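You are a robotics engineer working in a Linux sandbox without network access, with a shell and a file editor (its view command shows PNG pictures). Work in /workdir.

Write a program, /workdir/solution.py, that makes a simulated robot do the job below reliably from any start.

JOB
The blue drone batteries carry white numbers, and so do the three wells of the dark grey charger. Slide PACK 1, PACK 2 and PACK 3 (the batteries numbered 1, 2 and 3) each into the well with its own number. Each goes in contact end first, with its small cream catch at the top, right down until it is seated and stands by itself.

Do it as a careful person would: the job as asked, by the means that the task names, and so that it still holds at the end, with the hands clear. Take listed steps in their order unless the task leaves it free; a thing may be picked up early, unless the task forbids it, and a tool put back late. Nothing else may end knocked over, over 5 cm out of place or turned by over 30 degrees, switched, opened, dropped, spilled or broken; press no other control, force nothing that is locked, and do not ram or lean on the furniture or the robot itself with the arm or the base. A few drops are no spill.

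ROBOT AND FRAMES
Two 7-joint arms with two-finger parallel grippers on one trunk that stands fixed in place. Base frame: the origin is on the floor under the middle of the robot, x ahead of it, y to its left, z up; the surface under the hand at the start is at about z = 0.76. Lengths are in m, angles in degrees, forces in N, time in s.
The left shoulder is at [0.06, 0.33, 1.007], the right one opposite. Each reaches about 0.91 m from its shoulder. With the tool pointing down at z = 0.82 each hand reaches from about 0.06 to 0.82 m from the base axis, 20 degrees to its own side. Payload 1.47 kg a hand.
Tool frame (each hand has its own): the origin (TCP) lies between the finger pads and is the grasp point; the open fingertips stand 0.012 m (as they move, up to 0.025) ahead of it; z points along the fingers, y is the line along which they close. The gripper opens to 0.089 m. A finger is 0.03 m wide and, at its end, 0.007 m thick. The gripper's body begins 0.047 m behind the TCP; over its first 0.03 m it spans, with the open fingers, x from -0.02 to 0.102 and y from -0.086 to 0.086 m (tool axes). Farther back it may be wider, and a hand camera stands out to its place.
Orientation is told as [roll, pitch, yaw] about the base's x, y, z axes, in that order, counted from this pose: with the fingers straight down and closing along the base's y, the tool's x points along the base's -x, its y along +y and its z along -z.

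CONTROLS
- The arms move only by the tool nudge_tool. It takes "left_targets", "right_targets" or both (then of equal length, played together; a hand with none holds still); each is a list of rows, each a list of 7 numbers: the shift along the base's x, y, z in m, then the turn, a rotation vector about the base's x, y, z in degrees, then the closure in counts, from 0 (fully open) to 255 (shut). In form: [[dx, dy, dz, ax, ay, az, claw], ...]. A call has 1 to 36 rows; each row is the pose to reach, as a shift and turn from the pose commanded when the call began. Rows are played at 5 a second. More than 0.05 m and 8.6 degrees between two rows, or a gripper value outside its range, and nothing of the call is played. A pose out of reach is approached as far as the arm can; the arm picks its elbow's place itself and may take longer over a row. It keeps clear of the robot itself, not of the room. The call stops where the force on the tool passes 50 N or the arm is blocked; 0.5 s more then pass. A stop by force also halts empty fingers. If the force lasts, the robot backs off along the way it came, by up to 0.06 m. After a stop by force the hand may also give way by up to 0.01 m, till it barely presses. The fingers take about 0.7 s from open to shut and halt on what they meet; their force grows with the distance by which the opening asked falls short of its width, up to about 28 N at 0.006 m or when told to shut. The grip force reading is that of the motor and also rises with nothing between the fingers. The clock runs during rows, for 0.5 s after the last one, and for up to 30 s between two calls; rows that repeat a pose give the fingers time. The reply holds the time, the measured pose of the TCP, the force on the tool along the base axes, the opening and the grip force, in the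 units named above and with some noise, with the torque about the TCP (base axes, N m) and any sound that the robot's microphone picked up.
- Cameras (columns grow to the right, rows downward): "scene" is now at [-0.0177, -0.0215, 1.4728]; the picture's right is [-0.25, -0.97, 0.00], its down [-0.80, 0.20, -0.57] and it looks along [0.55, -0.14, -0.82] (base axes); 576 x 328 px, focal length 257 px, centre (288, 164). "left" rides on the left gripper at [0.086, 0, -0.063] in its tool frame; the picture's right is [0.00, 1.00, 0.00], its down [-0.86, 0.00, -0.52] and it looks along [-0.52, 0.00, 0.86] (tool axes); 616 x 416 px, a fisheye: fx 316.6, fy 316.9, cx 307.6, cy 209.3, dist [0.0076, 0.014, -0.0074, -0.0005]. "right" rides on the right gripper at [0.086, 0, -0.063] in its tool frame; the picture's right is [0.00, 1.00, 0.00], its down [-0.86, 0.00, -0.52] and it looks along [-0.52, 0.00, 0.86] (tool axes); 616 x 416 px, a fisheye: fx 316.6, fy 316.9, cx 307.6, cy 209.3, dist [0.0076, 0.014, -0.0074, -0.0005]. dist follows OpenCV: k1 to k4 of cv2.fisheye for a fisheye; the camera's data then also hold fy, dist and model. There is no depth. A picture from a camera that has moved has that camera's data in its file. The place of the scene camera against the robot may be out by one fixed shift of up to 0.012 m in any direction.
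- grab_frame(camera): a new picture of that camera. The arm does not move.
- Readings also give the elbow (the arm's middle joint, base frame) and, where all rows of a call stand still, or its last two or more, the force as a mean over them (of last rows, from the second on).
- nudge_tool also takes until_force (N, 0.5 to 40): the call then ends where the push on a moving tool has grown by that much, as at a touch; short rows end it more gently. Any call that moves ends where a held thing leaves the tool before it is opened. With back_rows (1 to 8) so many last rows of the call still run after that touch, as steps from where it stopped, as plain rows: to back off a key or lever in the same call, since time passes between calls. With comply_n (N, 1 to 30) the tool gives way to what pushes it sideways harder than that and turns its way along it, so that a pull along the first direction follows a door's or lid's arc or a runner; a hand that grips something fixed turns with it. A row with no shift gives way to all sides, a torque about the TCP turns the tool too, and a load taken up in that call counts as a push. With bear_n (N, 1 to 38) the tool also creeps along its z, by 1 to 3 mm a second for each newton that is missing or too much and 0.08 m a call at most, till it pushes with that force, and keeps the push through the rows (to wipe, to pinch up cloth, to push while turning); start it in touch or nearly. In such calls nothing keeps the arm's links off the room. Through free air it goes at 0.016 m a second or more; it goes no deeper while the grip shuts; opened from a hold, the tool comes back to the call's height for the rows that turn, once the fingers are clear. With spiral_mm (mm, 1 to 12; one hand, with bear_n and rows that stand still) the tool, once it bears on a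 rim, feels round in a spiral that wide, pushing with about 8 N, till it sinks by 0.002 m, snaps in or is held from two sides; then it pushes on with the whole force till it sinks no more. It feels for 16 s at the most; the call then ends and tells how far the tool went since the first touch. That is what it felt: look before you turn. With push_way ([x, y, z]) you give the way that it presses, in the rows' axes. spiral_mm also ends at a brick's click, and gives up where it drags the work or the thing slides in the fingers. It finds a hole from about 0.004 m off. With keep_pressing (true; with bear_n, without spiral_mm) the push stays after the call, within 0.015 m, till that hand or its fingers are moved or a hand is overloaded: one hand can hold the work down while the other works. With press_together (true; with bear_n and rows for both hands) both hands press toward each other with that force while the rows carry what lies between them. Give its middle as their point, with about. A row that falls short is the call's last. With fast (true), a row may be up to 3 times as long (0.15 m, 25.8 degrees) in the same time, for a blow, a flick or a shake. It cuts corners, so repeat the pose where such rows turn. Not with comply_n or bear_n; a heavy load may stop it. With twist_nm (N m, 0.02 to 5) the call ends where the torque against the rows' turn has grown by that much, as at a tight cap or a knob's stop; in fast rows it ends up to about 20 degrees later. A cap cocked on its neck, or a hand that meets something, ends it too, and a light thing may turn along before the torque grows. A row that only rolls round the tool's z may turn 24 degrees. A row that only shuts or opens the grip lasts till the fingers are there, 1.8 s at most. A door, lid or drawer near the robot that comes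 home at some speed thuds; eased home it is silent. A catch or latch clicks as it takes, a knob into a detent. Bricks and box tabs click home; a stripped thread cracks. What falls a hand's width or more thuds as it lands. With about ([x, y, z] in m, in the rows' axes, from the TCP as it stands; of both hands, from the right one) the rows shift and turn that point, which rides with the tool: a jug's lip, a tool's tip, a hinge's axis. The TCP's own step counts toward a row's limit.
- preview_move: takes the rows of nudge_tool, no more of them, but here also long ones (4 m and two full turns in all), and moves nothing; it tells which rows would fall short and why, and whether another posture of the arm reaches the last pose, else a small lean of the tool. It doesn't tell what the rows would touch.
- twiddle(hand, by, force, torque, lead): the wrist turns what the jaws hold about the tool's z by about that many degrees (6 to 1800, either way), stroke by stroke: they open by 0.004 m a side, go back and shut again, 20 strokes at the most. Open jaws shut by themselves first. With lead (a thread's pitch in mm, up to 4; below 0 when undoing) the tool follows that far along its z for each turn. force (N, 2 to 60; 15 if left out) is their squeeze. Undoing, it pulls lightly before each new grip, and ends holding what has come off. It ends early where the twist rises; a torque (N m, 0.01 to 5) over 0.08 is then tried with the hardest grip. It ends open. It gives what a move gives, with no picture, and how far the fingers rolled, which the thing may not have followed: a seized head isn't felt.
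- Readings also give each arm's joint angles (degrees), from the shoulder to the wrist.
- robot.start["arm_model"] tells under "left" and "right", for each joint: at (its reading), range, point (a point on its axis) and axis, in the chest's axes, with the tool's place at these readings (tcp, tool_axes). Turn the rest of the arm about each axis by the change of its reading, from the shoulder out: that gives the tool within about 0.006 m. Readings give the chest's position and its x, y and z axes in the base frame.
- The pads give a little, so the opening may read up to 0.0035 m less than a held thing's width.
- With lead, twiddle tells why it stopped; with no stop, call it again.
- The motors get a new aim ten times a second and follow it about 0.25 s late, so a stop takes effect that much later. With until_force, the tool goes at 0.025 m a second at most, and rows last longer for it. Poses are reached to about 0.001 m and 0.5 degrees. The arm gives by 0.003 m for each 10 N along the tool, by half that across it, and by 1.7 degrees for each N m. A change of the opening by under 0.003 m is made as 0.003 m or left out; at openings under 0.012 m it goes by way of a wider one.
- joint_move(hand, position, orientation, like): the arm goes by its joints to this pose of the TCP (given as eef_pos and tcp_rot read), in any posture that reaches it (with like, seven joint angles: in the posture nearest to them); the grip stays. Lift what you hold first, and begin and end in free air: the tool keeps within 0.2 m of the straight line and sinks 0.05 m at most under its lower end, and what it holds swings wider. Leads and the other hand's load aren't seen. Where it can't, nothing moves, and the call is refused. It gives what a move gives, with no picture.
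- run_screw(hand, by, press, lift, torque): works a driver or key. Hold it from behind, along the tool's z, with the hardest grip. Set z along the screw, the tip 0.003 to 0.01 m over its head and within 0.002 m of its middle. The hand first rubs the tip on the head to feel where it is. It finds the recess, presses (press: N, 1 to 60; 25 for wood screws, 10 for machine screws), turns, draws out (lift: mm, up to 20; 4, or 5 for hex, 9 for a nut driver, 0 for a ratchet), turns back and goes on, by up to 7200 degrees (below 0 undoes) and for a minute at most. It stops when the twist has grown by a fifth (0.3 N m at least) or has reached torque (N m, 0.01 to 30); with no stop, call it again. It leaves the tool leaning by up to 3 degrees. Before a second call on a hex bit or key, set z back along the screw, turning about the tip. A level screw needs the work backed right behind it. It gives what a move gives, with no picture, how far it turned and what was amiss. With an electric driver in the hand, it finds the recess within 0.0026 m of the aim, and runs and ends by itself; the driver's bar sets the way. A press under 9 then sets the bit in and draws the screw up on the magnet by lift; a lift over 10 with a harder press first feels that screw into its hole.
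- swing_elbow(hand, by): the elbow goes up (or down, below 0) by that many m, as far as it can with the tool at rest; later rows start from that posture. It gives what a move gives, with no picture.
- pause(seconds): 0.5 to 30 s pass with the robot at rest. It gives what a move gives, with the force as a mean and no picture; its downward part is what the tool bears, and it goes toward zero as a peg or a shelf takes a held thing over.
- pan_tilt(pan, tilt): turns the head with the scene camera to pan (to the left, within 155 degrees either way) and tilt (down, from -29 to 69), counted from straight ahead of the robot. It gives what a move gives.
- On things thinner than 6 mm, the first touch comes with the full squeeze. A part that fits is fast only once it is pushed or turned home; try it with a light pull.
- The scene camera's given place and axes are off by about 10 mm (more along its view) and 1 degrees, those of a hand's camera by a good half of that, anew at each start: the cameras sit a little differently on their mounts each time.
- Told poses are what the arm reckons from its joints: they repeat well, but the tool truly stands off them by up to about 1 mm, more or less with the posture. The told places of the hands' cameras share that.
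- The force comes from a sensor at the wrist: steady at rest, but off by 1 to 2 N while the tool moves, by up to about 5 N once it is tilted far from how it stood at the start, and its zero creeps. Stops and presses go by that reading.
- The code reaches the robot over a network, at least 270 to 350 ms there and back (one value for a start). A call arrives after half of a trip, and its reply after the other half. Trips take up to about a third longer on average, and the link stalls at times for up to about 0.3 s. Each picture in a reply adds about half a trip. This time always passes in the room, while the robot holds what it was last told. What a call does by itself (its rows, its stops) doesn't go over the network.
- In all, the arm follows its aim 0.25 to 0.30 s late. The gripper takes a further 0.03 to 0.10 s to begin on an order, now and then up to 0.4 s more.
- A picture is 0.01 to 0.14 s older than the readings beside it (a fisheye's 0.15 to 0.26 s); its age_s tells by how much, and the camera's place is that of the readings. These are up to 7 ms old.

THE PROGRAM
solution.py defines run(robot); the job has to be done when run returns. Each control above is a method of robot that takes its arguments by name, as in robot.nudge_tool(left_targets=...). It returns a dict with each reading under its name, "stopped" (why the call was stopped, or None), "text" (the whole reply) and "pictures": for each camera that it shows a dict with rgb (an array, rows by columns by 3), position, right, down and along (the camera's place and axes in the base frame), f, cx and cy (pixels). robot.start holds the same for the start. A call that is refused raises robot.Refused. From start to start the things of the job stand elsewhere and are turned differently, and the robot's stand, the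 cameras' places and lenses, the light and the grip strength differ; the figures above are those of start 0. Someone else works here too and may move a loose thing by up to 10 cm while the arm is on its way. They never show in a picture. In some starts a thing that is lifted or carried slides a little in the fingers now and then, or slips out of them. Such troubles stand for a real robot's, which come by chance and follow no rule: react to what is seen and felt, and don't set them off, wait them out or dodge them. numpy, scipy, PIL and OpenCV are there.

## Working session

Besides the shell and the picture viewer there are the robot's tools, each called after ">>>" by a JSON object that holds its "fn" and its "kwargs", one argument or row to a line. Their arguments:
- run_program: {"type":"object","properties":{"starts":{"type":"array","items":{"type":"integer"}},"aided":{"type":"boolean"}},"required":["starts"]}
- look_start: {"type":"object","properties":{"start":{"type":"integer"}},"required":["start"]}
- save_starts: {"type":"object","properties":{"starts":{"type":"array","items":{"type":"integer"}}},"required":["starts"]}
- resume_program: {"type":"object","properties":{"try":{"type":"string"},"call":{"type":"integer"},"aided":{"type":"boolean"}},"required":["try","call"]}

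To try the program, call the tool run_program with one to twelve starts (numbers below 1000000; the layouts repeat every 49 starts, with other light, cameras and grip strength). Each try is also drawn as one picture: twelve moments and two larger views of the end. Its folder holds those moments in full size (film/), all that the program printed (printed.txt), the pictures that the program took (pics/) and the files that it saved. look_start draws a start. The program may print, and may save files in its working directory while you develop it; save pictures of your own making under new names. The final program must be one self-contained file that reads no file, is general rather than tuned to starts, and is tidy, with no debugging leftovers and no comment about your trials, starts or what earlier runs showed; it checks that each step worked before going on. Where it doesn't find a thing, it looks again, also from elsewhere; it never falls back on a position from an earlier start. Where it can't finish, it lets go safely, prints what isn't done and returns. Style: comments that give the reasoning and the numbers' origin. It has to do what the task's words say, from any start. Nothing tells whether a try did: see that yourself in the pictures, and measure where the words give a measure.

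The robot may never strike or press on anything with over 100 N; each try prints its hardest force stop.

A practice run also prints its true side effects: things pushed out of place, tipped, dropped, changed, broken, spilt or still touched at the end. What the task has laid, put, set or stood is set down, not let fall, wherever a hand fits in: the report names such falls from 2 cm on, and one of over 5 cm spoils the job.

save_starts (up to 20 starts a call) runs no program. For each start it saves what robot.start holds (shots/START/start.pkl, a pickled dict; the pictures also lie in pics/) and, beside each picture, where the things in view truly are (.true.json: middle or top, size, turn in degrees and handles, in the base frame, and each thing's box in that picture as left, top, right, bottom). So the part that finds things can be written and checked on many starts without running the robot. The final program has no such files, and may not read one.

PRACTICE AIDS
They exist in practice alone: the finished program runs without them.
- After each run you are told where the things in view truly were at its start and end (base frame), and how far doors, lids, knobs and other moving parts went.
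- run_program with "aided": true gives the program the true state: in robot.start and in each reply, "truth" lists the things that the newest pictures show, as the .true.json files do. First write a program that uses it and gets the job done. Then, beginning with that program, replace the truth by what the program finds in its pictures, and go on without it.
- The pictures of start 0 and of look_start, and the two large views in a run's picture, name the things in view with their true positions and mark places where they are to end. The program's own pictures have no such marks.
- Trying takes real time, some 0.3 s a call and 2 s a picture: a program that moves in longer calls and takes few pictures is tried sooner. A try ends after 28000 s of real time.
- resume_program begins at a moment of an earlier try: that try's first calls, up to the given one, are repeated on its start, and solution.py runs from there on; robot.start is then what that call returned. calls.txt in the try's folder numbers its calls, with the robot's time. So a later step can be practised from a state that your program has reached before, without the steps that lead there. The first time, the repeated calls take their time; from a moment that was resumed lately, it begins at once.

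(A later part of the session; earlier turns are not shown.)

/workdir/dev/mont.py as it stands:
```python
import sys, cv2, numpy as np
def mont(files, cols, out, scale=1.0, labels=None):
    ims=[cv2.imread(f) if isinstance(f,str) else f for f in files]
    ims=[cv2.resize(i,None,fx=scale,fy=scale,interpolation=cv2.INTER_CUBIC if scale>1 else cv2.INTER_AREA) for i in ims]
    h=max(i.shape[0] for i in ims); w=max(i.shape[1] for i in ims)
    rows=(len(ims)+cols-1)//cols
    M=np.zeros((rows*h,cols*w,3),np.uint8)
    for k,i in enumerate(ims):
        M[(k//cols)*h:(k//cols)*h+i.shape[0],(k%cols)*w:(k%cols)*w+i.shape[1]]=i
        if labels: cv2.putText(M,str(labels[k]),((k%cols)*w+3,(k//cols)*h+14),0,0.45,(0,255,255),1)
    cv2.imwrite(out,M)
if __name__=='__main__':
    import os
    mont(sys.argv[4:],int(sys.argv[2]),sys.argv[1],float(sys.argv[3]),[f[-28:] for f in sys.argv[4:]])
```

View /workdir/v/a.png

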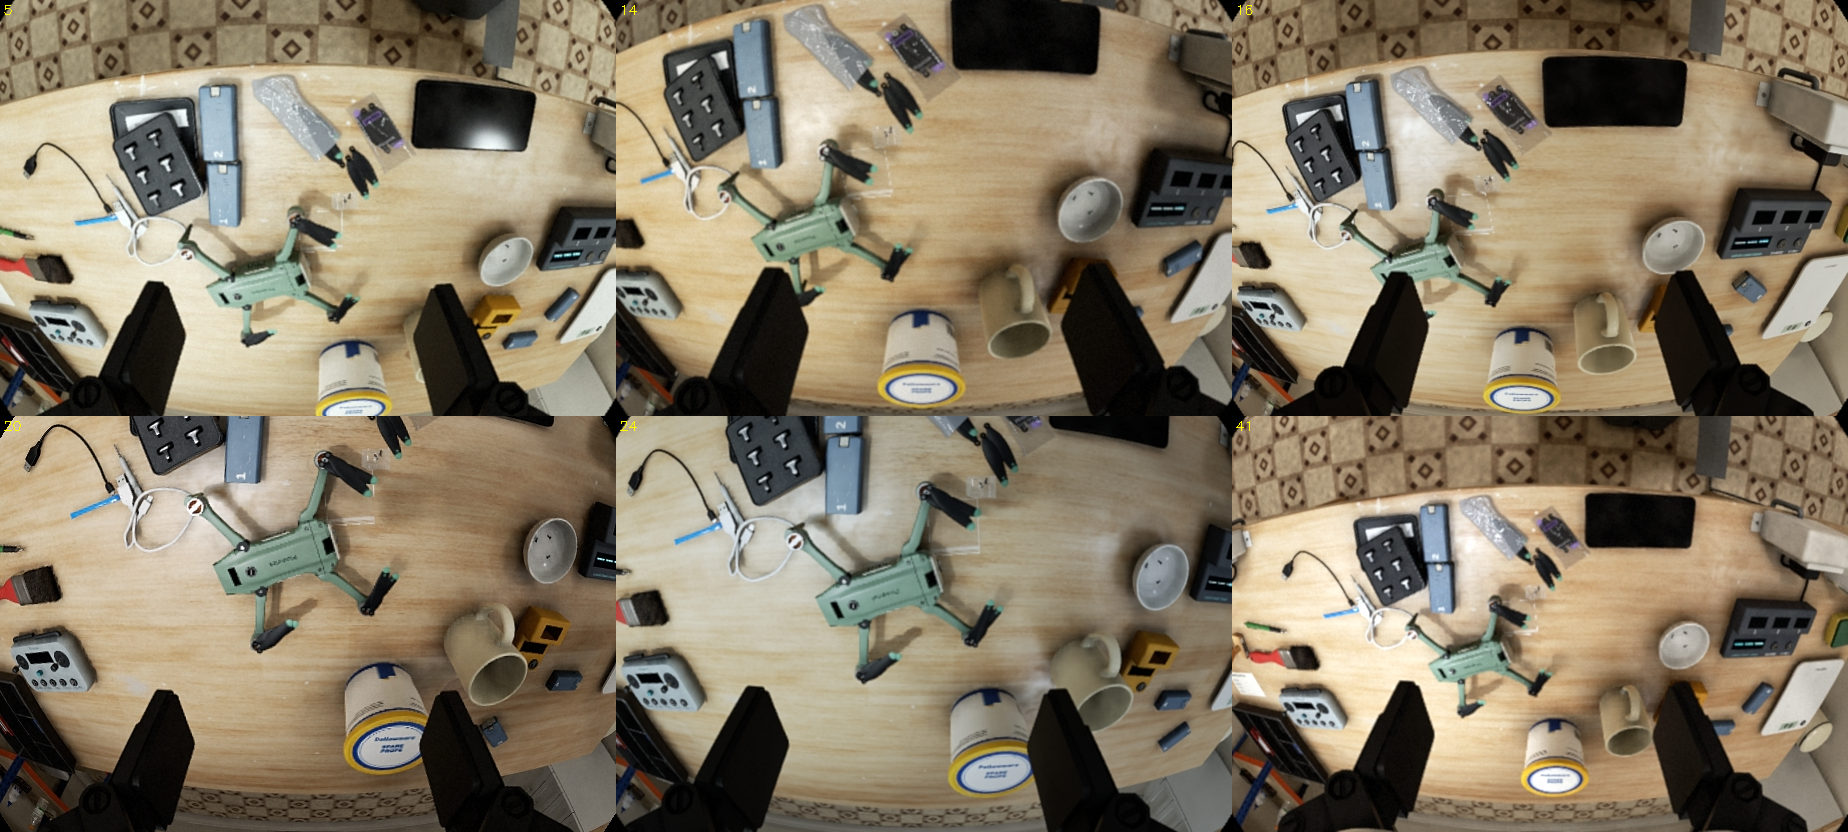

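```bash
cd /workdir; mkdir -p parts; cat > dev/kin0.py <<'E'
import numpy as np, time, pickle
from scipy.spatial.transform import Rotation as Ro
rad,deg=np.radians,np.degrees
DOWN=np.diag([-1.,1,-1])
def unit(v):
    v=np.asarray(v,float); return v/np.linalg.norm(v,axis=-1,keepdims=True)
def pose(R,p):
    T=np.eye(4);T[:3,:3]=R;T[:3,3]=p;return T
def rot(axis,a):
    a=np.asarray(a,float);c,s=np.cos(a),np.sin(a)
    R=np.zeros(a.shape+(3,3));i,j=(axis+1)%3,(axis+2)%3
    R[...,axis,axis]=1;R[...,i,i]=c;R[...,j,j]=c;R[...,i,j]=-s;R[...,j,i]=s
    return R
UP=np.array([0.0525,0,0.293]);FORE=np.array([-0.0775,0,0.3425]);HAND=np.array([-0.076,0,0.2468]);TOOL0=np.diag([-1.,-1,1])
LO=rad([-175,-116,-175,-3,-175,-95,-175]);HI=rad([175,118,175,181,175,178,175])
class Kin:
    def __init__(s,hand):
        s.side=1 if hand=='left' else -1
        s.S=np.array([0.06,0.33*s.side,1.007]); s.sg=np.array([-s.side,1]*4)[:7]
    def fk(s,q):
        a=np.asarray(q)*s.sg
        R3=rot(2,a[...,0])@rot(1,a[...,1])@rot(2,a[...,2]);R4=R3@rot(1,a[...,3]);R6=R4@rot(2,a[...,4])@rot(1,a[...,5])
        E=s.S+R3@UP;W=E+R4@FORE;p=W+R6@HAND
        T=np.zeros(a.shape[:-1]+(4,4));T[...,:3,:3]=R6@rot(2,a[...,6])@TOOL0;T[...,:3,3]=p;T[...,3,3]=1
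        return T,E,W
    def ik(s,T,q7=rad(np.arange(-171,172,3.))):
        R6=T[:3,:3]@TOOL0@rot(2,-q7*s.sg[6]); d=T[:3,3]-R6@HAND-s.S
        U,F=np.linalg.norm(UP),np.linalg.norm(FORE)
        with np.errstate(invalid='ignore'):
            a4=np.arccos(((d*d).sum(1)-U*U-F*F)/(2*U*F))+np.arctan2(UP[0],UP[2])-np.arctan2(FORE[0],FORE[2])
            d4=rot(1,-a4)@UP+FORE; d6=np.einsum('nji,nj->ni',R6,d)
            a5=np.arcsin(-d6[:,1]/d4[:,0])
        out=[]
        for b5 in (a5,np.pi-a5):
            a6=np.arctan2(d4[:,0]*np.cos(b5),d4[:,2])-np.arctan2(d6[:,0],d6[:,2])
            R3=R6@rot(1,-a6)@rot(2,-b5)@rot(1,-a4)
            for k in (1,-1):
                a=np.stack([np.arctan2(k*R3[:,1,2],k*R3[:,0,2]),k*np.arccos(np.clip(R3[:,2,2],-1,1)),np.arctan2(k*R3[:,2,1],-k*R3[:,2,0]),a4,b5,a6,q7*s.sg[6]],1)
                out.append((a*s.sg+np.pi)%(2*np.pi)-np.pi)
        q=np.concatenate(out); return q[((q>LO+0.05)&(q<HI-0.05)).all(1)]
def rpy(R): return Ro.from_matrix(R@DOWN).as_euler('xyz',degrees=True)
def aim(z,x,p):
    z=unit(z);y=unit(np.cross(z,x));return pose(np.c_[np.cross(y,z),y,z],p)
CAM=pose(np.array([[0,1,0],unit([-0.8545,0,-0.5195]),unit([-0.5195,0,0.8545])]).T,[0.086,0,-0.063])
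class Bot:
    def __init__(s,robot):
        s.r=robot;s.st=robot.start;s.k={h:Kin(h) for h in('left','right')};s.claw={'left':0,'right':0};s.log=[]
    def q(s,h): return rad(s.st[h+'_joint angles'])
    def T(s,h): return pose(Ro.from_euler('xyz',s.st[h+'_tcp_rot'],degrees=True).as_matrix()@DOWN,s.st[h+'_eef_pos'])
    def best(s,h,T,q0=None):
        Q=s.k[h].ik(T); q0=s.q(h) if q0 is None else q0
        _,E,W=s.k[h].fk(Q)
        c=np.abs(Q-q0).max(1)+0.2*np.abs(Q-q0).sum(1)+20*np.maximum(0,1.17-E[:,2])+20*np.maximum(0,0.25-E[:,1]*s.k[h].side)
        return Q[c.argmin()]
    def go(s,h,T):
        q=s.best(h,T);t0=s.st['time'];q0=s.q(h)
        try: s.st=s.r.joint_move(hand=h,position=T[:3,3].tolist(),orientation=rpy(T[:3,:3]).tolist(),like=deg(q).tolist())
        except s.r.Refused as e: print('REFUSED',e); return
        print('go',h,deg(q).round(),'err',deg(s.q(h)-q).round(1),'max',deg(abs(q-q0).max()).round(),'dt',round(s.st['time']-t0,1),s.st['stopped'],(s.T(h)[:3,3]-T[:3,3]).round(4))
    def line(s,h,T=None,claw=None,step=0.03,hold=0,**kw):
        T0=s.T(h);T=T0 if T is None else T
        if claw is not None: s.claw[h]=claw
        d=T[:3,3]-T0[:3,3];w=Ro.from_matrix(T[:3,:3]@T0[:3,:3].T).as_rotvec(degrees=True)
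        n=int(max(1,np.ceil(np.linalg.norm(d)/step),np.ceil(np.linalg.norm(w)/7)))
        rows=[list(d*k/n)+list(w*k/n)+[s.claw[h]] for k in range(1,n+1)];rows+=rows[-1:]*hold
        t0=s.st['time'];s.st=s.r.nudge_tool(**{h+'_targets':[[float(x) for x in r] for r in rows]},**kw)
        print('line',h,'dt',round(s.st['time']-t0,1),s.st['stopped'],'pos',s.st[h+'_eef_pos'],'err',(s.T(h)[:3,3]-T[:3,3]).round(4),'F',s.st[h+'_wrist_force'],'w',s.st[h+'_width'],s.st[h+'_finger_force'],[l for l in s.st['text'].split('\n') if not l.startswith(('left_','right_','chest','head','time'))])
    def grab(s,c,tag=''):
        r=s.r.grab_frame(camera=c);p=r['pictures'][c]
        s.log.append(dict(cam=c,pic=p,tag=tag,st={k:v for k,v in s.st.items() if k not in('pictures','text')},truth=r.get('truth')));return p
    def save(s): pickle.dump(s.log,open('log.pkl','wb'))
E
cat > dev/ex2.py <<'E'
def run(robot):
    b=Bot(robot)
    def look(h,c,tilt,az=0,tag='survey'):
        al=np.array([np.cos(rad(az))*np.sin(rad(tilt)),np.sin(rad(az))*np.sin(rad(tilt)),-np.cos(rad(tilt))])
        up=np.array([np.cos(rad(az)),np.sin(rad(az)),0])
        r=unit(np.cross(al,up));C=pose(np.c_[r,np.cross(al,r),al],c)
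        b.go(h,C@np.linalg.inv(CAM));b.grab(h,tag)
    for h,sd in(('left',1),('right',-1)):
        b.line(h,pose(b.T(h)[:3,:3],np.r_[b.T(h)[:2,3],1.09]))
        for c in [(0.5,0.0),(0.6,0.0),(0.6,0.1),(0.5,0.1),(0.5,0.4),(0.6,0.4),(0.6,0.5),(0.5,0.5)]:
            look(h,[c[0],c[1]*sd,1.23],5,0)
    # gripper shape
    b.go('left',aim([0,0,-1],[1,0,0],[0.55,0.0,1.08]))
    C=aim([0,1,-0.0],[1,0,0],[0.55,-0.28,1.16]);b.go('right',C@np.linalg.inv(CAM));b.grab('right','side')
    b.go('left',aim([0,0,-1],[0,1,0],[0.55,0.0,1.08]));b.grab('right','front')
    C=aim([0,1,-0.0],[1,0,0],[0.55,-0.2,1.11]);b.go('right',C@np.linalg.inv(CAM))
    for c in (0,60,110,150,200,255):
        b.line('left',claw=c,hold=2);b.grab('right','front%d'%c);b.grab('left','own%d'%c)
    b.line('left',claw=150,hold=2)
    b.go('left',aim([0,0,-1],[1,0,0],[0.55,0.0,1.08]));b.grab('right','side150')
    b.save()
E
cat dev/kin0.py dev/ex2.py > solution.py; python3 - <<'E'
import sys; sys.path.insert(0,'/workdir/dev')
from kin0 import *
np.set_printoptions(precision=4,suppress=True,linewidth=150)
d=pickle.load(open('/workdir/shots/5/start.pkl','rb'))
class R: start=d
b=Bot(R)
for h in ('left','right'):
    T=b.k[h].fk(b.q(h))[0];print(T-b.T(h)); Q=b.k[h].ik(T);print(len(Q),abs(b.k[h].fk(Q)[0]-T).max())
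    p=d['pictures'][h];print(np.linalg.inv(b.T(h))@pose(np.c_[p['right'],p['down'],p['along']],p['position']))
C=aim([0,1,-0.0],[1,0,0],[0.55,-0.28,1.16]);print(deg(b.best('right',C@np.linalg.inv(CAM))))
E
```

```text
[[-0.      0.     -0.0005  0.0001]
 [ 0.      0.     -0.0005 -0.0002]
 [ 0.0005 -0.0005 -0.      0.0001]
 [ 0.      0.      0.      0.    ]]
121 1.2014349205172886e-15
[[-0.0012 -0.8569 -0.5156  0.0874]
 [ 1.     -0.0007 -0.0011 -0.0006]
 [ 0.0006 -0.5156  0.8569 -0.0641]
 [ 0.      0.      0.      1.    ]]
[[-0.      0.0019  0.0002 -0.0003]
 [ 0.0019  0.      0.0004 -0.0006]
 [-0.0002  0.0004  0.     -0.0002]
 [ 0.      0.      0.      0.    ]]
126 1.598005582026385e-15
[[-0.0023 -0.8565 -0.5162  0.0854]
 [ 1.     -0.0023 -0.0008  0.0009]
 [-0.0005 -0.5162  0.8565 -0.0632]
 [ 0.      0.      0.      1.    ]]
[ -35.798    63.1853   47.7756   87.7869 -102.3385  -87.598    45.    ]
```

>>> {"fn": "run_program", "kwargs": {
  "starts": [0]
}}

```text
start 0: the program ran to its end; ended at 76 s after 61 calls; force stops 0; side effects: none; picture: runs/006_start0/film.png
truly, at the start (base frame, m): drone battery middle [0.696, 0.089, 0.769], turned 135.0 degrees; right charger well top [0.54, 0.122, 0.77], turned 90.0 degrees; drone battery middle [0.424, -0.456, 0.769], turned 178.0 degrees; middle charger well top [0.54, 0.07, 0.77], turned 90.0 degrees; drone battery middle [0.646, -0.264, 0.769], turned 2.0 degrees; left charger well top [0.54, 0.018, 0.77], turned 90.0 degrees; spray bottle trigger middle [0.446, 0.184, 0.985], turned to -0.0 degrees (shut 0.0, open 20.0); spray bottle middle [0.44, 0.22, 0.895], turned 100.0 degrees; battery charger plug middle [0.427, 0.06, 0.818], turned 90.0 degrees; battery charger cord middle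 [0.471, 0.106, 0.766]; pencil middle [0.477, 0.314, 0.849], turned 151.0 degrees; battery charger middle [0.568, 0.07, 0.779], turned 90.0 degrees; STORE button middle [0.597, 0.13, 0.784], slid to -0.0 (shut 0.0, open 0.002); CHARGE button middle [0.597, 0.092, 0.784], slid to -0.0 (shut 0.0, open 0.002); pen middle [0.425, 0.316, 0.835], turned 28.0 degrees; marker pen middle [0.447, 0.313, 0.831], turned -163.0 degrees
truly, at the end (base frame, m): drone battery middle [0.696, 0.089, 0.769], turned 135.0 degrees; right charger well top [0.54, 0.122, 0.77], turned 90.0 degrees; drone battery middle [0.424, -0.456, 0.769], turned 178.0 degrees; middle charger well top [0.54, 0.07, 0.77], turned 90.0 degrees; drone battery middle [0.646, -0.264, 0.769], turned 2.0 degrees; left charger well top [0.54, 0.018, 0.77], turned 90.0 degrees; spray bottle trigger middle [0.446, 0.184, 0.985], turned to -0.0 degrees (shut 0.0, open 20.0); battery charger plug middle [0.427, 0.06, 0.818], turned 90.0 degrees; battery charger middle [0.568, 0.07, 0.779], turned 90.0 degrees; CHARGE button middle [0.597, 0.092, 0.784], slid to -0.0 (shut 0.0, open 0.002); screw dish middle [0.59, -0.1, 0.775], turned 90.0 degrees; STORE button middle [0.597, 0.13, 0.784], slid to -0.0 (shut 0.0, open 0.002); front right drone motor middle [0.555, -0.498, 0.808], turned to 0.0 degrees (shut 0.0, open 360.0); spray bottle middle [0.44, 0.22, 0.895], turned 100.0 degrees; battery charger cord middle [0.471, 0.106, 0.766]; battery catch middle [0.673, 0.112, 0.778], slid to -0.0 (shut 0.0, open 0.002)
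truly, parts that move: spray bottle trigger turns from 0 (shut) to 20 (open) degrees: -0 at the start, -0 to -0 on the way, -0 at the end; STORE button slides from 0 (shut) to 2 (open) mm: -0 at the start, -0 to -0 on the way, -0 at the end; CHARGE button slides from 0 (shut) to 2 (open) mm: -0 at the start, -0 to -0 on the way, -0 at the end; plain right-hand rear propeller turns from 0 (shut) to 360 (open) degrees: 0 at the start, 0 to 0 on the way, 0 at the end; plain right-hand rear propeller turns from 0 (shut) to 360 (open) degrees: 0 at the start, 0 to 0 on the way, 0 at the end; plain right-hand rear propeller turns from 0 (shut) to 360 (open) degrees: 0 at the start, 0 to 0 on the way, 0 at the end; rear right drone motor turns from 0 (shut) to 360 (open) degrees: 0 at the start, 0 to 0 on the way, 0 at the end; front right drone motor turns from 0 (shut) to 360 (open) degrees: 0 at the start, 0 to 0 on the way, 0 at the end
.0005 -0.    ]
go right [ 73. -10. -39. 111. -33.  49.  48.] err [-4.6  0.7  4.3  0.1  1.2 -0.4 -0.4] max 14.0 dt 2.5 None [-0.0002  0.0015  0.0002]
go right [ 68. -26. -24. 125. -42.  58.  60.] err [-1.8  0.5  1.3 -0.   1.1 -0.7 -0.6] max 17.0 dt 2.6 None [ 0.0009  0.0004 -0.    ]
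go right [ 51. -59. -41. 135. -50.  62.  27.] err [-0.1  0.2  0.1  0.2 -0.3 -0.3  0.3] max 33.0 dt 2.9 None [ 0.0007  0.0011 -0.0004]
go right [ 68. -45. -57. 121. -52.  55.  27.] err [-3.   2.9  0.7  0.5  3.4 -2.6 -2. ] max 17.0 dt 2.6 None [0.0002 0.0001 0.0001]
go right [ 67. -50. -63. 115. -52.  57.  15.] err [-1.8  2.5 -0.2  0.3  3.  -2.2 -1.8] max 10.0 dt 1.8 None [ 0.0001 -0.0005  0.0003]
go right [ 46. -60. -49. 130. -48.  61.  12.] err [-2.7  2.2  0.5  0.7  2.6 -2.4 -1.6] max 19.0 dt 1.9 None [-0.0004  0.0004 -0.0006]
go left [20. 26. 21. 65. -9. 90. 39.] err [ 1.   0.  -1.6 -0.3  0.7  0.3 -0.6] max 68.0 dt 3.6 None [ 0.0003  0.0007 -0.0001]
REFUSED it found no way there; nothing moved
go left [ 20.  26.  21.  65.  -9.  90. 129.] err [ 3.  -0.6 -4.5  0.3  2.  -0.4 -1.2] max 91.0 dt 4.3 None [-0.0002 -0.0002  0.    ]
REFUSED it found no way there; nothing moved
line left dt 2.2 None pos [0.5499, -0.0002, 1.08] err [0.0001 0.     0.    ] F [-0.3, 0.4, 0.0] w 0.0888 0.0 ["left joints allow a turn about the tool's z of: [320.0, -50.0]"]
line left dt 2.6 None pos [0.5499, -0.0002, 1.08] err [0. 0. 0.] F [-0.2, 0.4, 0.0] w 0.068 0.0 ["left joints allow a turn about the tool's z of: [320.0, -50.0]"]
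line left dt 2.6 None pos [0.5499, -0.0001, 1.08] err [0.     0.0001 0.    ] F [-0.2, 0.5, 0.1] w 0.0508 0.1 ["left joints allow a turn about the tool's z of: [320.0, -50.0]"]
line left dt 2.5 None pos [0.5499, -0.0002, 1.08] err [ 0.     -0.0001  0.    ] F [-0.2, 0.5, 0.0] w 0.037 0.1 ["left joints allow a turn about the tool's z of: [320.0, -50.0]"]
line left dt 2.6 None pos [0.5499, -0.0001, 1.08] err [0.     0.0001 0.    ] F [-0.2, 0.5, 0.0] w 0.0188 0.0 ["left joints allow a turn about the tool's z of: [320.0, -50.0]"]
line left dt 2.8 None pos [0.5499, -0.0001, 1.08] err [0. 0. 0.] F [-0.3, 0.5, 0.1] w 0.0 22.7 ["left joints allow a turn about the tool's z of: [320.0, -50.0]"]
line left dt 2.7 None pos [0.5499, -0.0002, 1.08] err [ 0.     -0.0001  0.    ] F [-0.3, 0.5, 0.0] w 0.037 0.0 ["left joints allow a turn about the tool's z of: [320.0, -50.0]"]
go left [20. 26. 21. 65. -9. 90. 39.] err [-1.2  0.1  2.   0.  -0.9  0.1  0.5] max 89.0 dt 2.8 None [-0.0005 -0.0001  0.0004]
```

```bash
cd /workdir; head -14 runs/006_start0/printed.txt | cut -c1-170; ls runs/006_start0; python3 - <<'E'
import sys; sys.path.insert(0,'/workdir/dev')
from kin0 import *
from mont import *
np.set_printoptions(precision=4,suppress=True,linewidth=150)
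L=pickle.load(open('/workdir/runs/006_start0/log.pkl','rb'))
for l in L[:16:3]:
    h=l['cam'];p=l['pic'];st=l['st']
    T=pose(Ro.from_euler('xyz',st[h+'_tcp_rot'],degrees=True).as_matrix()@DOWN,st[h+'_eef_pos'])
    X=np.linalg.inv(T)@pose(np.c_[p['right'],p['down'],p['along']],p['position'])
    print(h,X[:3,3],Ro.from_matrix(X[:3,:3]@CAM[:3,:3].T).as_rotvec(degrees=True))
bgr=lambda l:l['pic']['rgb'][...,::-1].copy()
mont([bgr(L[i]) for i in (0,2,4,8,10,12)],3,'v/a.png',1)
mont([bgr(l) for l in L if l['tag'].startswith('own')],3,'v/b.png',1)
E
```

```text
line left dt 1.3 None pos [0.4866, 0.1147, 1.0897] err [-0.0003  0.0001 -0.0003] F [0.4, 0.2, -0.1] w 0.0888 0.0 ["left joints allow a turn about the tool's z of: [20.0, 
go left [  20.   27.   54.   71.  124.  -80. -108.] err [ 0.   0.1  0.1 -0.  -0.2 -0.   0.1] max 163.0 dt 4.5 None [ 0.0005 -0.0002  0.0002]
go left [ 12.   4.  29.  98. -31.  53.  54.] err [ 2.5  0.1 -2.5 -0.2  0.3  0.3  0. ] max 162.0 dt 5.1 None [-0.0001 -0.0001 -0.0001]
go left [  8.  -8.  20. 113. -20.  44.  39.] err [ 0.3 -0.1 -0.4  0.2  0.2 -0.3 -0.2] max 15.0 dt 1.8 None [ 0.0005  0.001  -0.0005]
go left [ 16. -25.  17. 127. -16.  48.  42.] err [-0.8 -0.3  0.9  0.2  0.1 -0.2 -0.2] max 17.0 dt 1.8 None [-0.0008  0.0005 -0.0001]
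go left [ 17. -43. -23. 139. -17.  46.   3.] err [-0.3  0.1  0.2 -0.1  0.4  0.1 -0.3] max 41.0 dt 2.5 None [-0.0001  0.0003 -0.    ]
go left [ 32. -24. -36. 124. -16.  40.   3.] err [ 0.3  0.  -0.2 -0.2 -0.1  0.3  0.3] max 19.0 dt 1.8 None [-0.0001 -0.0007 -0.    ]
go left [ 37. -23. -51. 119. -11.  41. -12.] err [-0.2  0.2  0.1 -0.1  0.3  0.1 -0.1] max 15.0 dt 2.0 None [0.0002 0.0003 0.0002]
go left [ 20. -41. -38. 133. -19.  47.  -9.] err [ 0.6 -0.3 -0.4 -0.1 -0.6  0.1  0.5] max 19.0 dt 2.7 None [-0.0001  0.0005 -0.0004]
line right dt 1.4 None pos [0.3778, -0.2677, 1.0904] err [ 0.     -0.0003  0.0004] F [0.3, 0.0, 0.1] w 0.0888 0.1 ["right joints allow a turn about the tool's z of: [360.
go right [ 79. -11. -28. 112. -39.  59.  66.] err [-0.3  0.1  0.4 -0.1  0.  -0.   0.2] max 205.0 dt 5.1 None [ 0.      0.0005 -0.0001]
go right [ 65.   4. -26.  99. -26.  51.  51.] err [ 8.   0.3 -8.3 -0.   0.9 -0.  -0.4] max 15.0 dt 1.9 None [ 0.0002 -0.0005 -0.    ]
go right [ 73. -10. -39. 111. -33.  49.  48.] err [-4.6  0.7  4.3  0.1  1.2 -0.4 -0.4] max 14.0 dt 2.5 None [-0.0002  0.0015  0.0002]
go right [ 68. -26. -24. 125. -42.  58.  60.] err [-1.8  0.5  1.3 -0.   1.1 -0.7 -0.6] max 17.0 dt 2.6 None [ 0.0009  0.0004 -0.    ]
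calls.txt
film
film.png
log.pkl
pics
printed.txt
solution.py
left [ 0.0869  0.0001 -0.065 ] [0.0258 0.2573 0.0099]
left [ 0.0881 -0.0001 -0.0633] [-0.3779 -0.2254 -0.1804]
left [ 0.0869  0.0003 -0.0647] [ 0.0968  0.2306 -0.0836]
right [ 0.0865  0.0002 -0.0628] [ 0.1105  0.3997 -0.0605]
right [ 0.087   0.0006 -0.0626] [-0.0249  0.2432 -0.0387]
right [ 0.0874  0.0011 -0.0628] [ 0.0658  0.0764 -0.0847]
```

View /workdir/v/a.png

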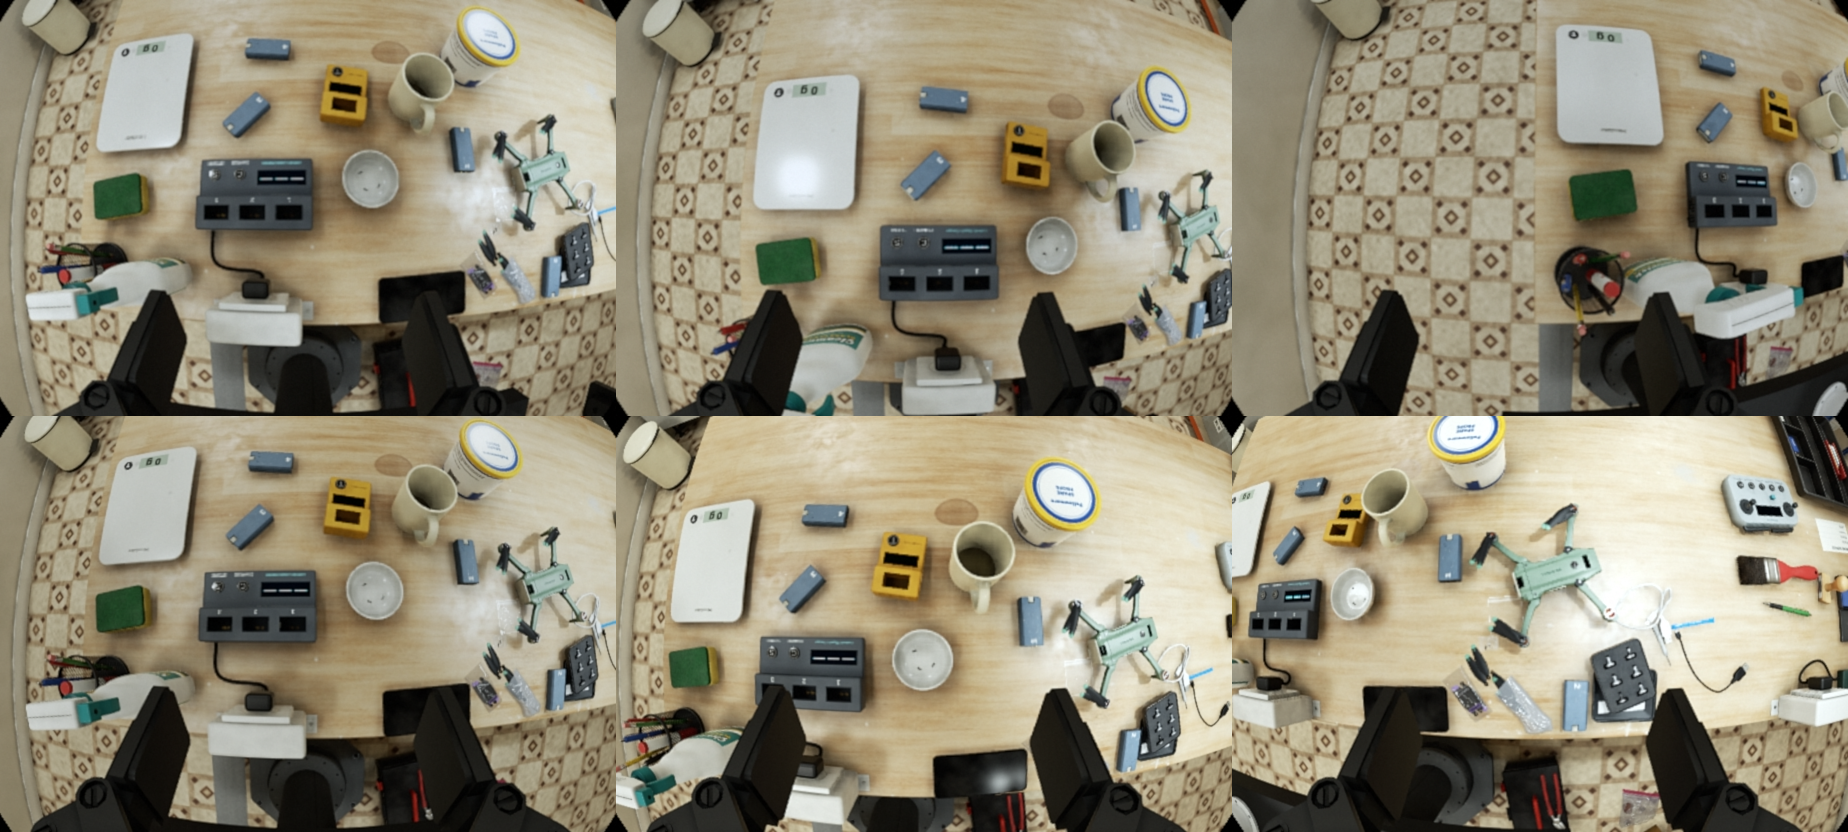

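View /workdir/v/b.png

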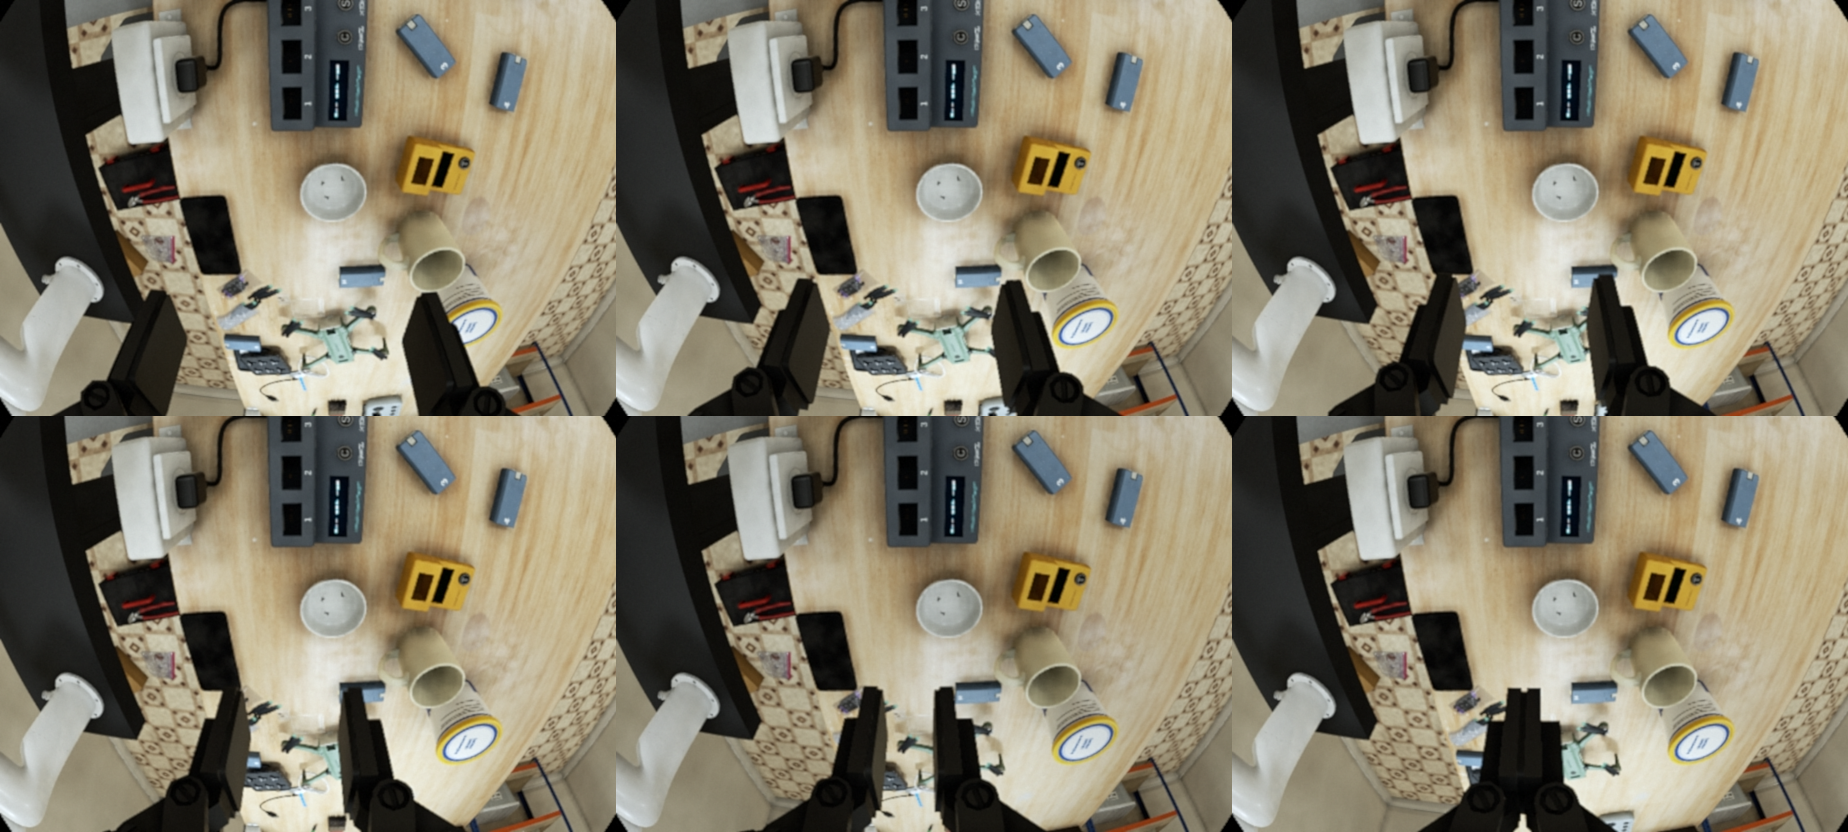

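```bash
cd /workdir; cat > dev/vis0.py <<'E'
from kin0 import *
import cv2
TABLE=0.76
def se3(d): return pose(Ro.from_rotvec(d[3:]).as_matrix(),d[:3])
class View:
    def __init__(s,pic,hand,told=None):
        s.hand=hand;s.rgb=np.ascontiguousarray(pic['rgb'])
        U,_,V=np.linalg.svd(np.c_[pic['right'],pic['down'],pic['along']])
        s.told=pose(U@V,pic['position']) if told is None else told;s.T=s.told.copy();s.d=np.zeros(6)
        s.f=np.array([pic['f'],pic.get('fy',pic['f'])]);s.c=np.array([pic['cx'],pic['cy']]);s.k=np.array(pic['dist'])
        s.gray=cv2.cvtColor(s.rgb,cv2.COLOR_RGB2GRAY)
        h,w=s.gray.shape;yy,xx=np.mgrid[:h,:w]
        s.ok=(np.hypot(xx-s.c[0],yy-s.c[1])<335)&~((yy>255)&(abs(xx-s.c[0])>85)&(abs(xx-s.c[0])<150+(yy-255)*0.9))
    def bend(s,t):
        t2=t*t;return t*(1+t2*(s.k[0]+t2*(s.k[1]+t2*(s.k[2]+t2*s.k[3]))))
    def pix(s,C):
        r=np.hypot(C[...,0],C[...,1])+1e-12
        return C[...,:2]*(s.bend(np.minimum(np.arctan2(r,C[...,2]),1.4))/r)[...,None]*s.f+s.c
    def project(s,P): return s.pix((P-s.T[:3,3])@s.T[:3,:3])
    def bearing(s,uv):
        m=(uv-s.c)/s.f;r=np.linalg.norm(m,axis=-1)+1e-12;t=r.copy()
        for _ in range(4): t=t*r/s.bend(t)
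        return np.concatenate([m*(np.sin(t)/r)[...,None],np.cos(t)[...,None]],-1)
    def sample(s,img,P,interp=cv2.INTER_LINEAR):
        return cv2.remap(img,s.project(P).astype(np.float32),None,interp)
def flat(g):
    g=np.log(g.astype(np.float32)+12);g=cv2.GaussianBlur(g,(0,0),0.7)-cv2.GaussianBlur(g,(0,0),5)
    return np.clip(128+50*g/np.sqrt(cv2.GaussianBlur(g*g,(0,0),7)+0.02**2),0,255).astype(np.uint8)
def tracks(views,pairs):
    obs=[];n=0
    for i,js in pairs.items():
        a=views[i];H=a.T[2,3]-TABLE;res=H/330
        g=(np.arange(560)-280)*res;X,Y=np.meshgrid(a.T[0,3]+g,a.T[1,3]+g);P=np.dstack([X,Y,X*0+TABLE])
        def orth(v): return flat(v.sample(v.gray,P,cv2.INTER_CUBIC)),cv2.erode(v.sample(v.ok.astype(np.uint8),P,cv2.INTER_NEAREST),np.ones((15,15),np.uint8))
        A,ma=orth(a)
        p=cv2.goodFeaturesToTrack(A,300,0.03,12,mask=ma,blockSize=7)[:,0]
        w=lambda p:np.c_[a.T[:2,3]+(p-280)*res,np.full(len(p),TABLE)]
        got=np.zeros(len(p),bool)
        for j in js:
            B,mb=orth(views[j])
            q,s1,e=cv2.calcOpticalFlowPyrLK(A,B,p,None,winSize=(15,15),maxLevel=2)
            r,s2,_=cv2.calcOpticalFlowPyrLK(B,A,q,None,winSize=(15,15),maxLevel=2)
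            qi=np.clip(q.round().astype(int),0,559)
            ok=(s1[:,0]>0)&(s2[:,0]>0)&(np.linalg.norm(r-p,axis=1)<0.3)&(mb[qi[:,1],qi[:,0]]>0)&(e[:,0]<16)
            got|=ok;obs.append((j,n+np.flatnonzero(ok),views[j].bearing(views[j].project(w(q[ok])))))
        obs.append((i,n+np.flatnonzero(got),a.bearing(a.project(w(p[got])))));n+=len(p)
    vi=np.concatenate([np.full(len(o[1]),o[0]) for o in obs]);pi=np.unique(np.concatenate([o[1] for o in obs]),return_inverse=True)[1]
    return vi,pi,np.concatenate([o[2] for o in obs])
def bundle(views,vi,pi,b,sv=(0.0007,rad(0.1)),verbose=True):
    nv,npt=len(views),pi.max()+1
    same=np.array([[a.hand==c.hand for c in views] for a in views],float)
    info=np.linalg.inv(np.kron(same,np.diag([0.005**2]*3+[rad(0.6)**2]*3))+np.kron(np.eye(nv),np.diag([sv[0]**2]*3+[sv[1]**2]*3)))
    e1=unit(np.cross(b,[0,1,0.]));B=np.stack([e1,np.cross(b,e1)],1)*317/0.3
    T=np.array([v.T for v in views])[vi];ray=np.einsum('nij,nj->ni',T[:,:3,:3],b)
    P=np.zeros((npt,3));P[pi]=T[:,:3,3]+ray*((TABLE+0.01-T[:,2,3])/ray[:,2])[:,None]
    for it,scale in enumerate([20,20,10,5,3,2,1.5,1.5,1.5,1.5]):
        T=np.array([v.T for v in views])[vi];R=T[:,:3,:3]
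        C=np.einsum('nji,nj->ni',R,P[pi]-T[:,:3,3]);L=np.linalg.norm(C,axis=1)
        J=B/L[:,None,None];r=np.einsum('nij,nj->ni',J,C);e=np.linalg.norm(r,axis=1)
        w=1/np.sqrt(1+(e/scale)**2)
        J=J*w[:,None,None];r=r*w[:,None]
        Jv=np.concatenate([-J,np.cross(J,C[:,None])],2);Jp=J@R.transpose(0,2,1)
        Hp=np.tile(np.eye(3)/0.1**2,(npt,1,1));np.add.at(Hp,pi,Jp.transpose(0,2,1)@Jp)
        gp=np.zeros((npt,3));np.add.at(gp,pi,np.einsum('nij,ni->nj',Jp,r))
        Hv=np.zeros((nv,6,6));np.add.at(Hv,vi,Jv.transpose(0,2,1)@Jv)
        gv=np.zeros((nv,6));np.add.at(gv,vi,np.einsum('nij,ni->nj',Jv,r))
        W=np.zeros((npt,nv,6,3));W[pi,vi]=Jv.transpose(0,2,1)@Jp;W=W.reshape(npt,nv*6,3)
        Hi=np.linalg.inv(Hp);Y=W@Hi
        import scipy.linalg as sl
        S=sl.block_diag(*Hv)+info-np.tensordot(Y,W,([0,2],[0,2]))
        d=np.concatenate([v.d for v in views])
        dv=-np.linalg.solve(S,gv.ravel()+info@d-np.einsum('nij,nj->i',Y,gp))
        if it<2: dv*=0
        P-=np.einsum('nij,nj->ni',Hi,gp+np.einsum('nij,i->nj',W,dv))
        for v,x in zip(views,dv.reshape(-1,6)): v.d=v.d+x;v.T=v.told@se3(v.d)
    if verbose: print('obs',len(e),'median px',np.median(e)*0.3,'inl',(e<2).mean())
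    return P
def toolT(st,h): return pose(Ro.from_euler('xyz',st[h+'_tcp_rot'],degrees=True).as_matrix()@DOWN,st[h+'_eef_pos'])
E
python3 - <<'E'
import sys; sys.path.insert(0,'/workdir/dev')
from vis0 import *
np.set_printoptions(precision=2,suppress=True,linewidth=150)
L=pickle.load(open('/workdir/runs/006_start0/log.pkl','rb'))[:16]
for mode in 'AB':
    V=[View(l['pic'],l['cam'],None if mode=='A' else toolT(l['st'],l['cam'])@CAM) for l in L]
    t=time.time()
    pairs={i:[j for j in range(16) if j!=i and np.linalg.norm(V[i].T[:3,3]-V[j].T[:3,3])<0.35] for i in range(0,16,2)}
    tr=tracks(V,pairs);print(time.time()-t)
    P=bundle(V,*tr,sv=(0.002,rad(0.3)));print(time.time()-t)
    for v in V: print(v.hand,v.d[:3]*1000,deg(v.d[3:]))
    h,e=np.histogram(P[:,2],np.arange(0.745,0.78,0.002));print(h,e[h.argmax()]+0.001)
E
```

```text
2.5232231616973877
obs 7077 median px 0.1670478994918104 inl 0.880599123922566
2.6694822311401367
left [ 1.24 -1.57 -0.16] [ 0.24  0.47 -0.47]
left [ 1.62 -2.63 -1.77] [-0.19  0.28 -0.47]
left [ 3.41 -1.96 -1.92] [-0.14  0.3  -0.55]
left [ 5.91 -3.41 -2.33] [ 0.01  0.14 -0.44]
left [ 6.5  -5.58 -1.58] [-0.41  0.57 -0.01]
left [ 7.41 -2.76 -0.4 ] [-0.36  0.61 -0.11]
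left [11.65 -4.89 -0.59] [-0.4   0.36  0.11]
left [ 8.21 -4.5  -0.27] [-0.26  0.46  0.02]
right [ 0.54 -0.37 -2.28] [-0.39 -0.24 -0.6 ]
right [-0.72  6.49 -1.81] [ 0.13 -0.02 -0.6 ]
right [-3.62  5.64 -1.61] [ 0.17 -0.06 -0.66]
right [-2.84  3.81 -0.5 ] [ 0.18 -0.05 -0.64]
right [-8.87  1.12 -0.55] [ 0.15 -0.1  -0.67]
right [-9.54  3.29 -1.29] [ 0.14 -0.1  -0.67]
right [-11.24   2.33  -1.04] [ 0.16 -0.19 -0.68]
right [-11.41   0.69  -0.19] [ 0.23 -0.08 -0.64]
[  1   2   0   0   0   0   7   1   2  15  29  58 268 312 125  64 113] 0.772
2.436093330383301
obs 7086 median px 0.16902821869365273 inl 0.8763759525825572
2.582430362701416
left [ 0.81 -0.65 -1.03] [ 0.33  0.43 -0.46]
left [ 1.42 -1.99 -2.23] [-0.07  0.25 -0.47]
left [ 3.32 -0.75 -2.46] [-0.07  0.3  -0.55]
left [ 5.17 -4.39 -2.39] [-0.38  0.55 -0.39]
left [ 5.98 -5.03 -2.46] [-0.25  0.53 -0.07]
left [ 6.46 -2.16 -0.94] [-0.12  0.59 -0.16]
left [11.1  -3.94 -0.68] [-0.31  0.34  0.  ]
left [ 8.88 -4.23 -0.99] [-0.14  0.52  0.05]
right [ 1.34 -1.19 -1.29] [-0.31 -0.28 -0.65]
right [-1.06  6.66 -0.12] [ 0.37 -0.09 -0.7 ]
right [-3.56  5.5   0.23] [ 0.25 -0.06 -0.73]
right [-2.77  3.64  0.56] [ 0.3  -0.04 -0.69]
right [-8.69  1.22  0.91] [ 0.28 -0.07 -0.68]
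right [-9.48  3.47  0.11] [ 0.28 -0.14 -0.76]
right [-11.18   2.52   0.41] [ 0.27 -0.09 -0.65]
right [-10.6    0.58   0.87] [ 0.19 -0.1  -0.75]
[  1   0   0   0   2   2   3   8  15  29  74 341 245  98  55 119 120] 0.768
```

```bash
cd /workdir; python3 - <<'E'
s=open('dev/vis0.py').read()
s=s.replace("e=np.linalg.norm(r,axis=1)\n        w=","e=np.linalg.norm(r,axis=1);J=J-r[:,:,None]*(C/L[:,None]**2)[:,None]\n        w=")
open('dev/vis0.py','w').write(s)
E
python3 - <<'E'
import sys; sys.path.insert(0,'/workdir/dev')
from vis0 import *
np.set_printoptions(precision=2,suppress=True,linewidth=150)
L=pickle.load(open('/workdir/runs/006_start0/log.pkl','rb'))[:16]
for mode in 'AB':
    V=[View(l['pic'],l['cam'],None if mode=='A' else toolT(l['st'],l['cam'])@CAM) for l in L]
    pairs={i:[j for j in range(16) if j!=i and np.linalg.norm(V[i].T[:3,3]-V[j].T[:3,3])<0.35] for i in range(0,16,2)}
    tr=tracks(V,pairs)
    P=bundle(V,*tr,sv=(0.001,rad(0.2)))
    for v in V: print(v.hand,v.d[:3]*1000,deg(v.d[3:]))
    h,e=np.histogram(P[:,2],np.arange(0.745,0.78,0.002));print(h,e[h.argmax()]+0.001)
E
```

```text
obs 7077 median px 0.14555592393003924 inl 0.9279355659177617
left [ 1.2  -5.42 -0.13] [-0.3   0.29 -0.26]
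left [ 0.62 -4.63 -0.01] [-0.27  0.25 -0.27]
left [ 0.35 -4.2  -0.2 ] [-0.21  0.26 -0.36]
left [ 2.48 -3.69 -0.96] [-0.07  0.11 -0.24]
left [-1.02 -6.07 -0.38] [-0.38  0.37  0.15]
left [ 0.27 -4.98  0.66] [-0.33  0.39  0.04]
left [ 2.45 -7.38  0.38] [-0.35  0.16  0.28]
left [-0.32 -5.18 -0.02] [-0.24  0.16  0.17]
right [-2.46  4.83  0.94] [ 0.12 -0.07 -0.44]
right [-1.8   4.73  0.01] [ 0.06 -0.05 -0.4 ]
right [-2.69  4.32  0.25] [ 0.11 -0.09 -0.46]
right [-2.18  4.53  1.08] [ 0.12 -0.08 -0.44]
right [-2.63  3.28  1.2 ] [ 0.14 -0.08 -0.46]
right [-2.95  3.48  0.62] [ 0.14 -0.08 -0.46]
right [-2.63  2.86  0.78] [ 0.15 -0.16 -0.48]
right [-3.18  3.16  1.44] [ 0.21 -0.05 -0.43]
[  4   4   3   7  24  46 236 344 134  63  57  77 115  82  26  28  53] 0.76
obs 7086 median px 0.14775628975603977 inl 0.9165961049957663
left [ 1.43 -5.24 -3.69] [-0.14  0.25 -0.26]
left [ 1.18 -4.82 -3.28] [-0.09  0.22 -0.28]
left [ 1.07 -3.81 -3.55] [-0.09  0.27 -0.37]
left [ 2.58 -5.43 -3.66] [-0.4   0.52 -0.2 ]
left [-0.79 -6.3  -4.04] [-0.17  0.34  0.09]
left [ 0.01 -5.26 -2.71] [-0.04  0.39 -0.02]
left [ 2.63 -7.3  -2.57] [-0.21  0.15  0.17]
left [ 0.81 -5.72 -3.32] [-0.07  0.26  0.2 ]
right [-0.81  3.13 -0.65] [ 0.25 -0.12 -0.49]
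right [-1.38  4.07 -1.11] [ 0.35 -0.13 -0.51]
right [-1.9   3.3  -0.69] [ 0.24 -0.09 -0.54]
right [-1.37  3.41 -0.57] [ 0.3  -0.07 -0.5 ]
right [-1.8   2.35 -0.  ] [ 0.31 -0.05 -0.48]
right [-2.25  2.65 -0.73] [ 0.31 -0.12 -0.57]
right [-1.96  2.05 -0.52] [ 0.3  -0.07 -0.45]
right [-1.75  2.04 -0.13] [ 0.22 -0.08 -0.55]
[  2   1   2  12  13  42 107 380 188  82  51  57 131  92  46  29  39] 0.76
```

```bash
cd /workdir; python3 - <<'E'
import sys; sys.path.insert(0,'/workdir/dev')
from vis0 import *
from mont import *
L=pickle.load(open('/workdir/runs/006_start0/log.pkl','rb'))
bgr=lambda l:l['pic']['rgb'][...,::-1].copy()
g=lambda im:(255*(im/255.)**0.5).astype(np.uint8)
a=np.median([bgr(l) for l in L[:8]],0);b=np.median([bgr(l) for l in L[8:16]],0)
c=[bgr(l) for l in L if l['tag']=='own150'][0]
mont([g(x[250:,60:560]) for x in (a,b,c)],1,'v/a.png',2.6)
E
```

```text
(no output)
```

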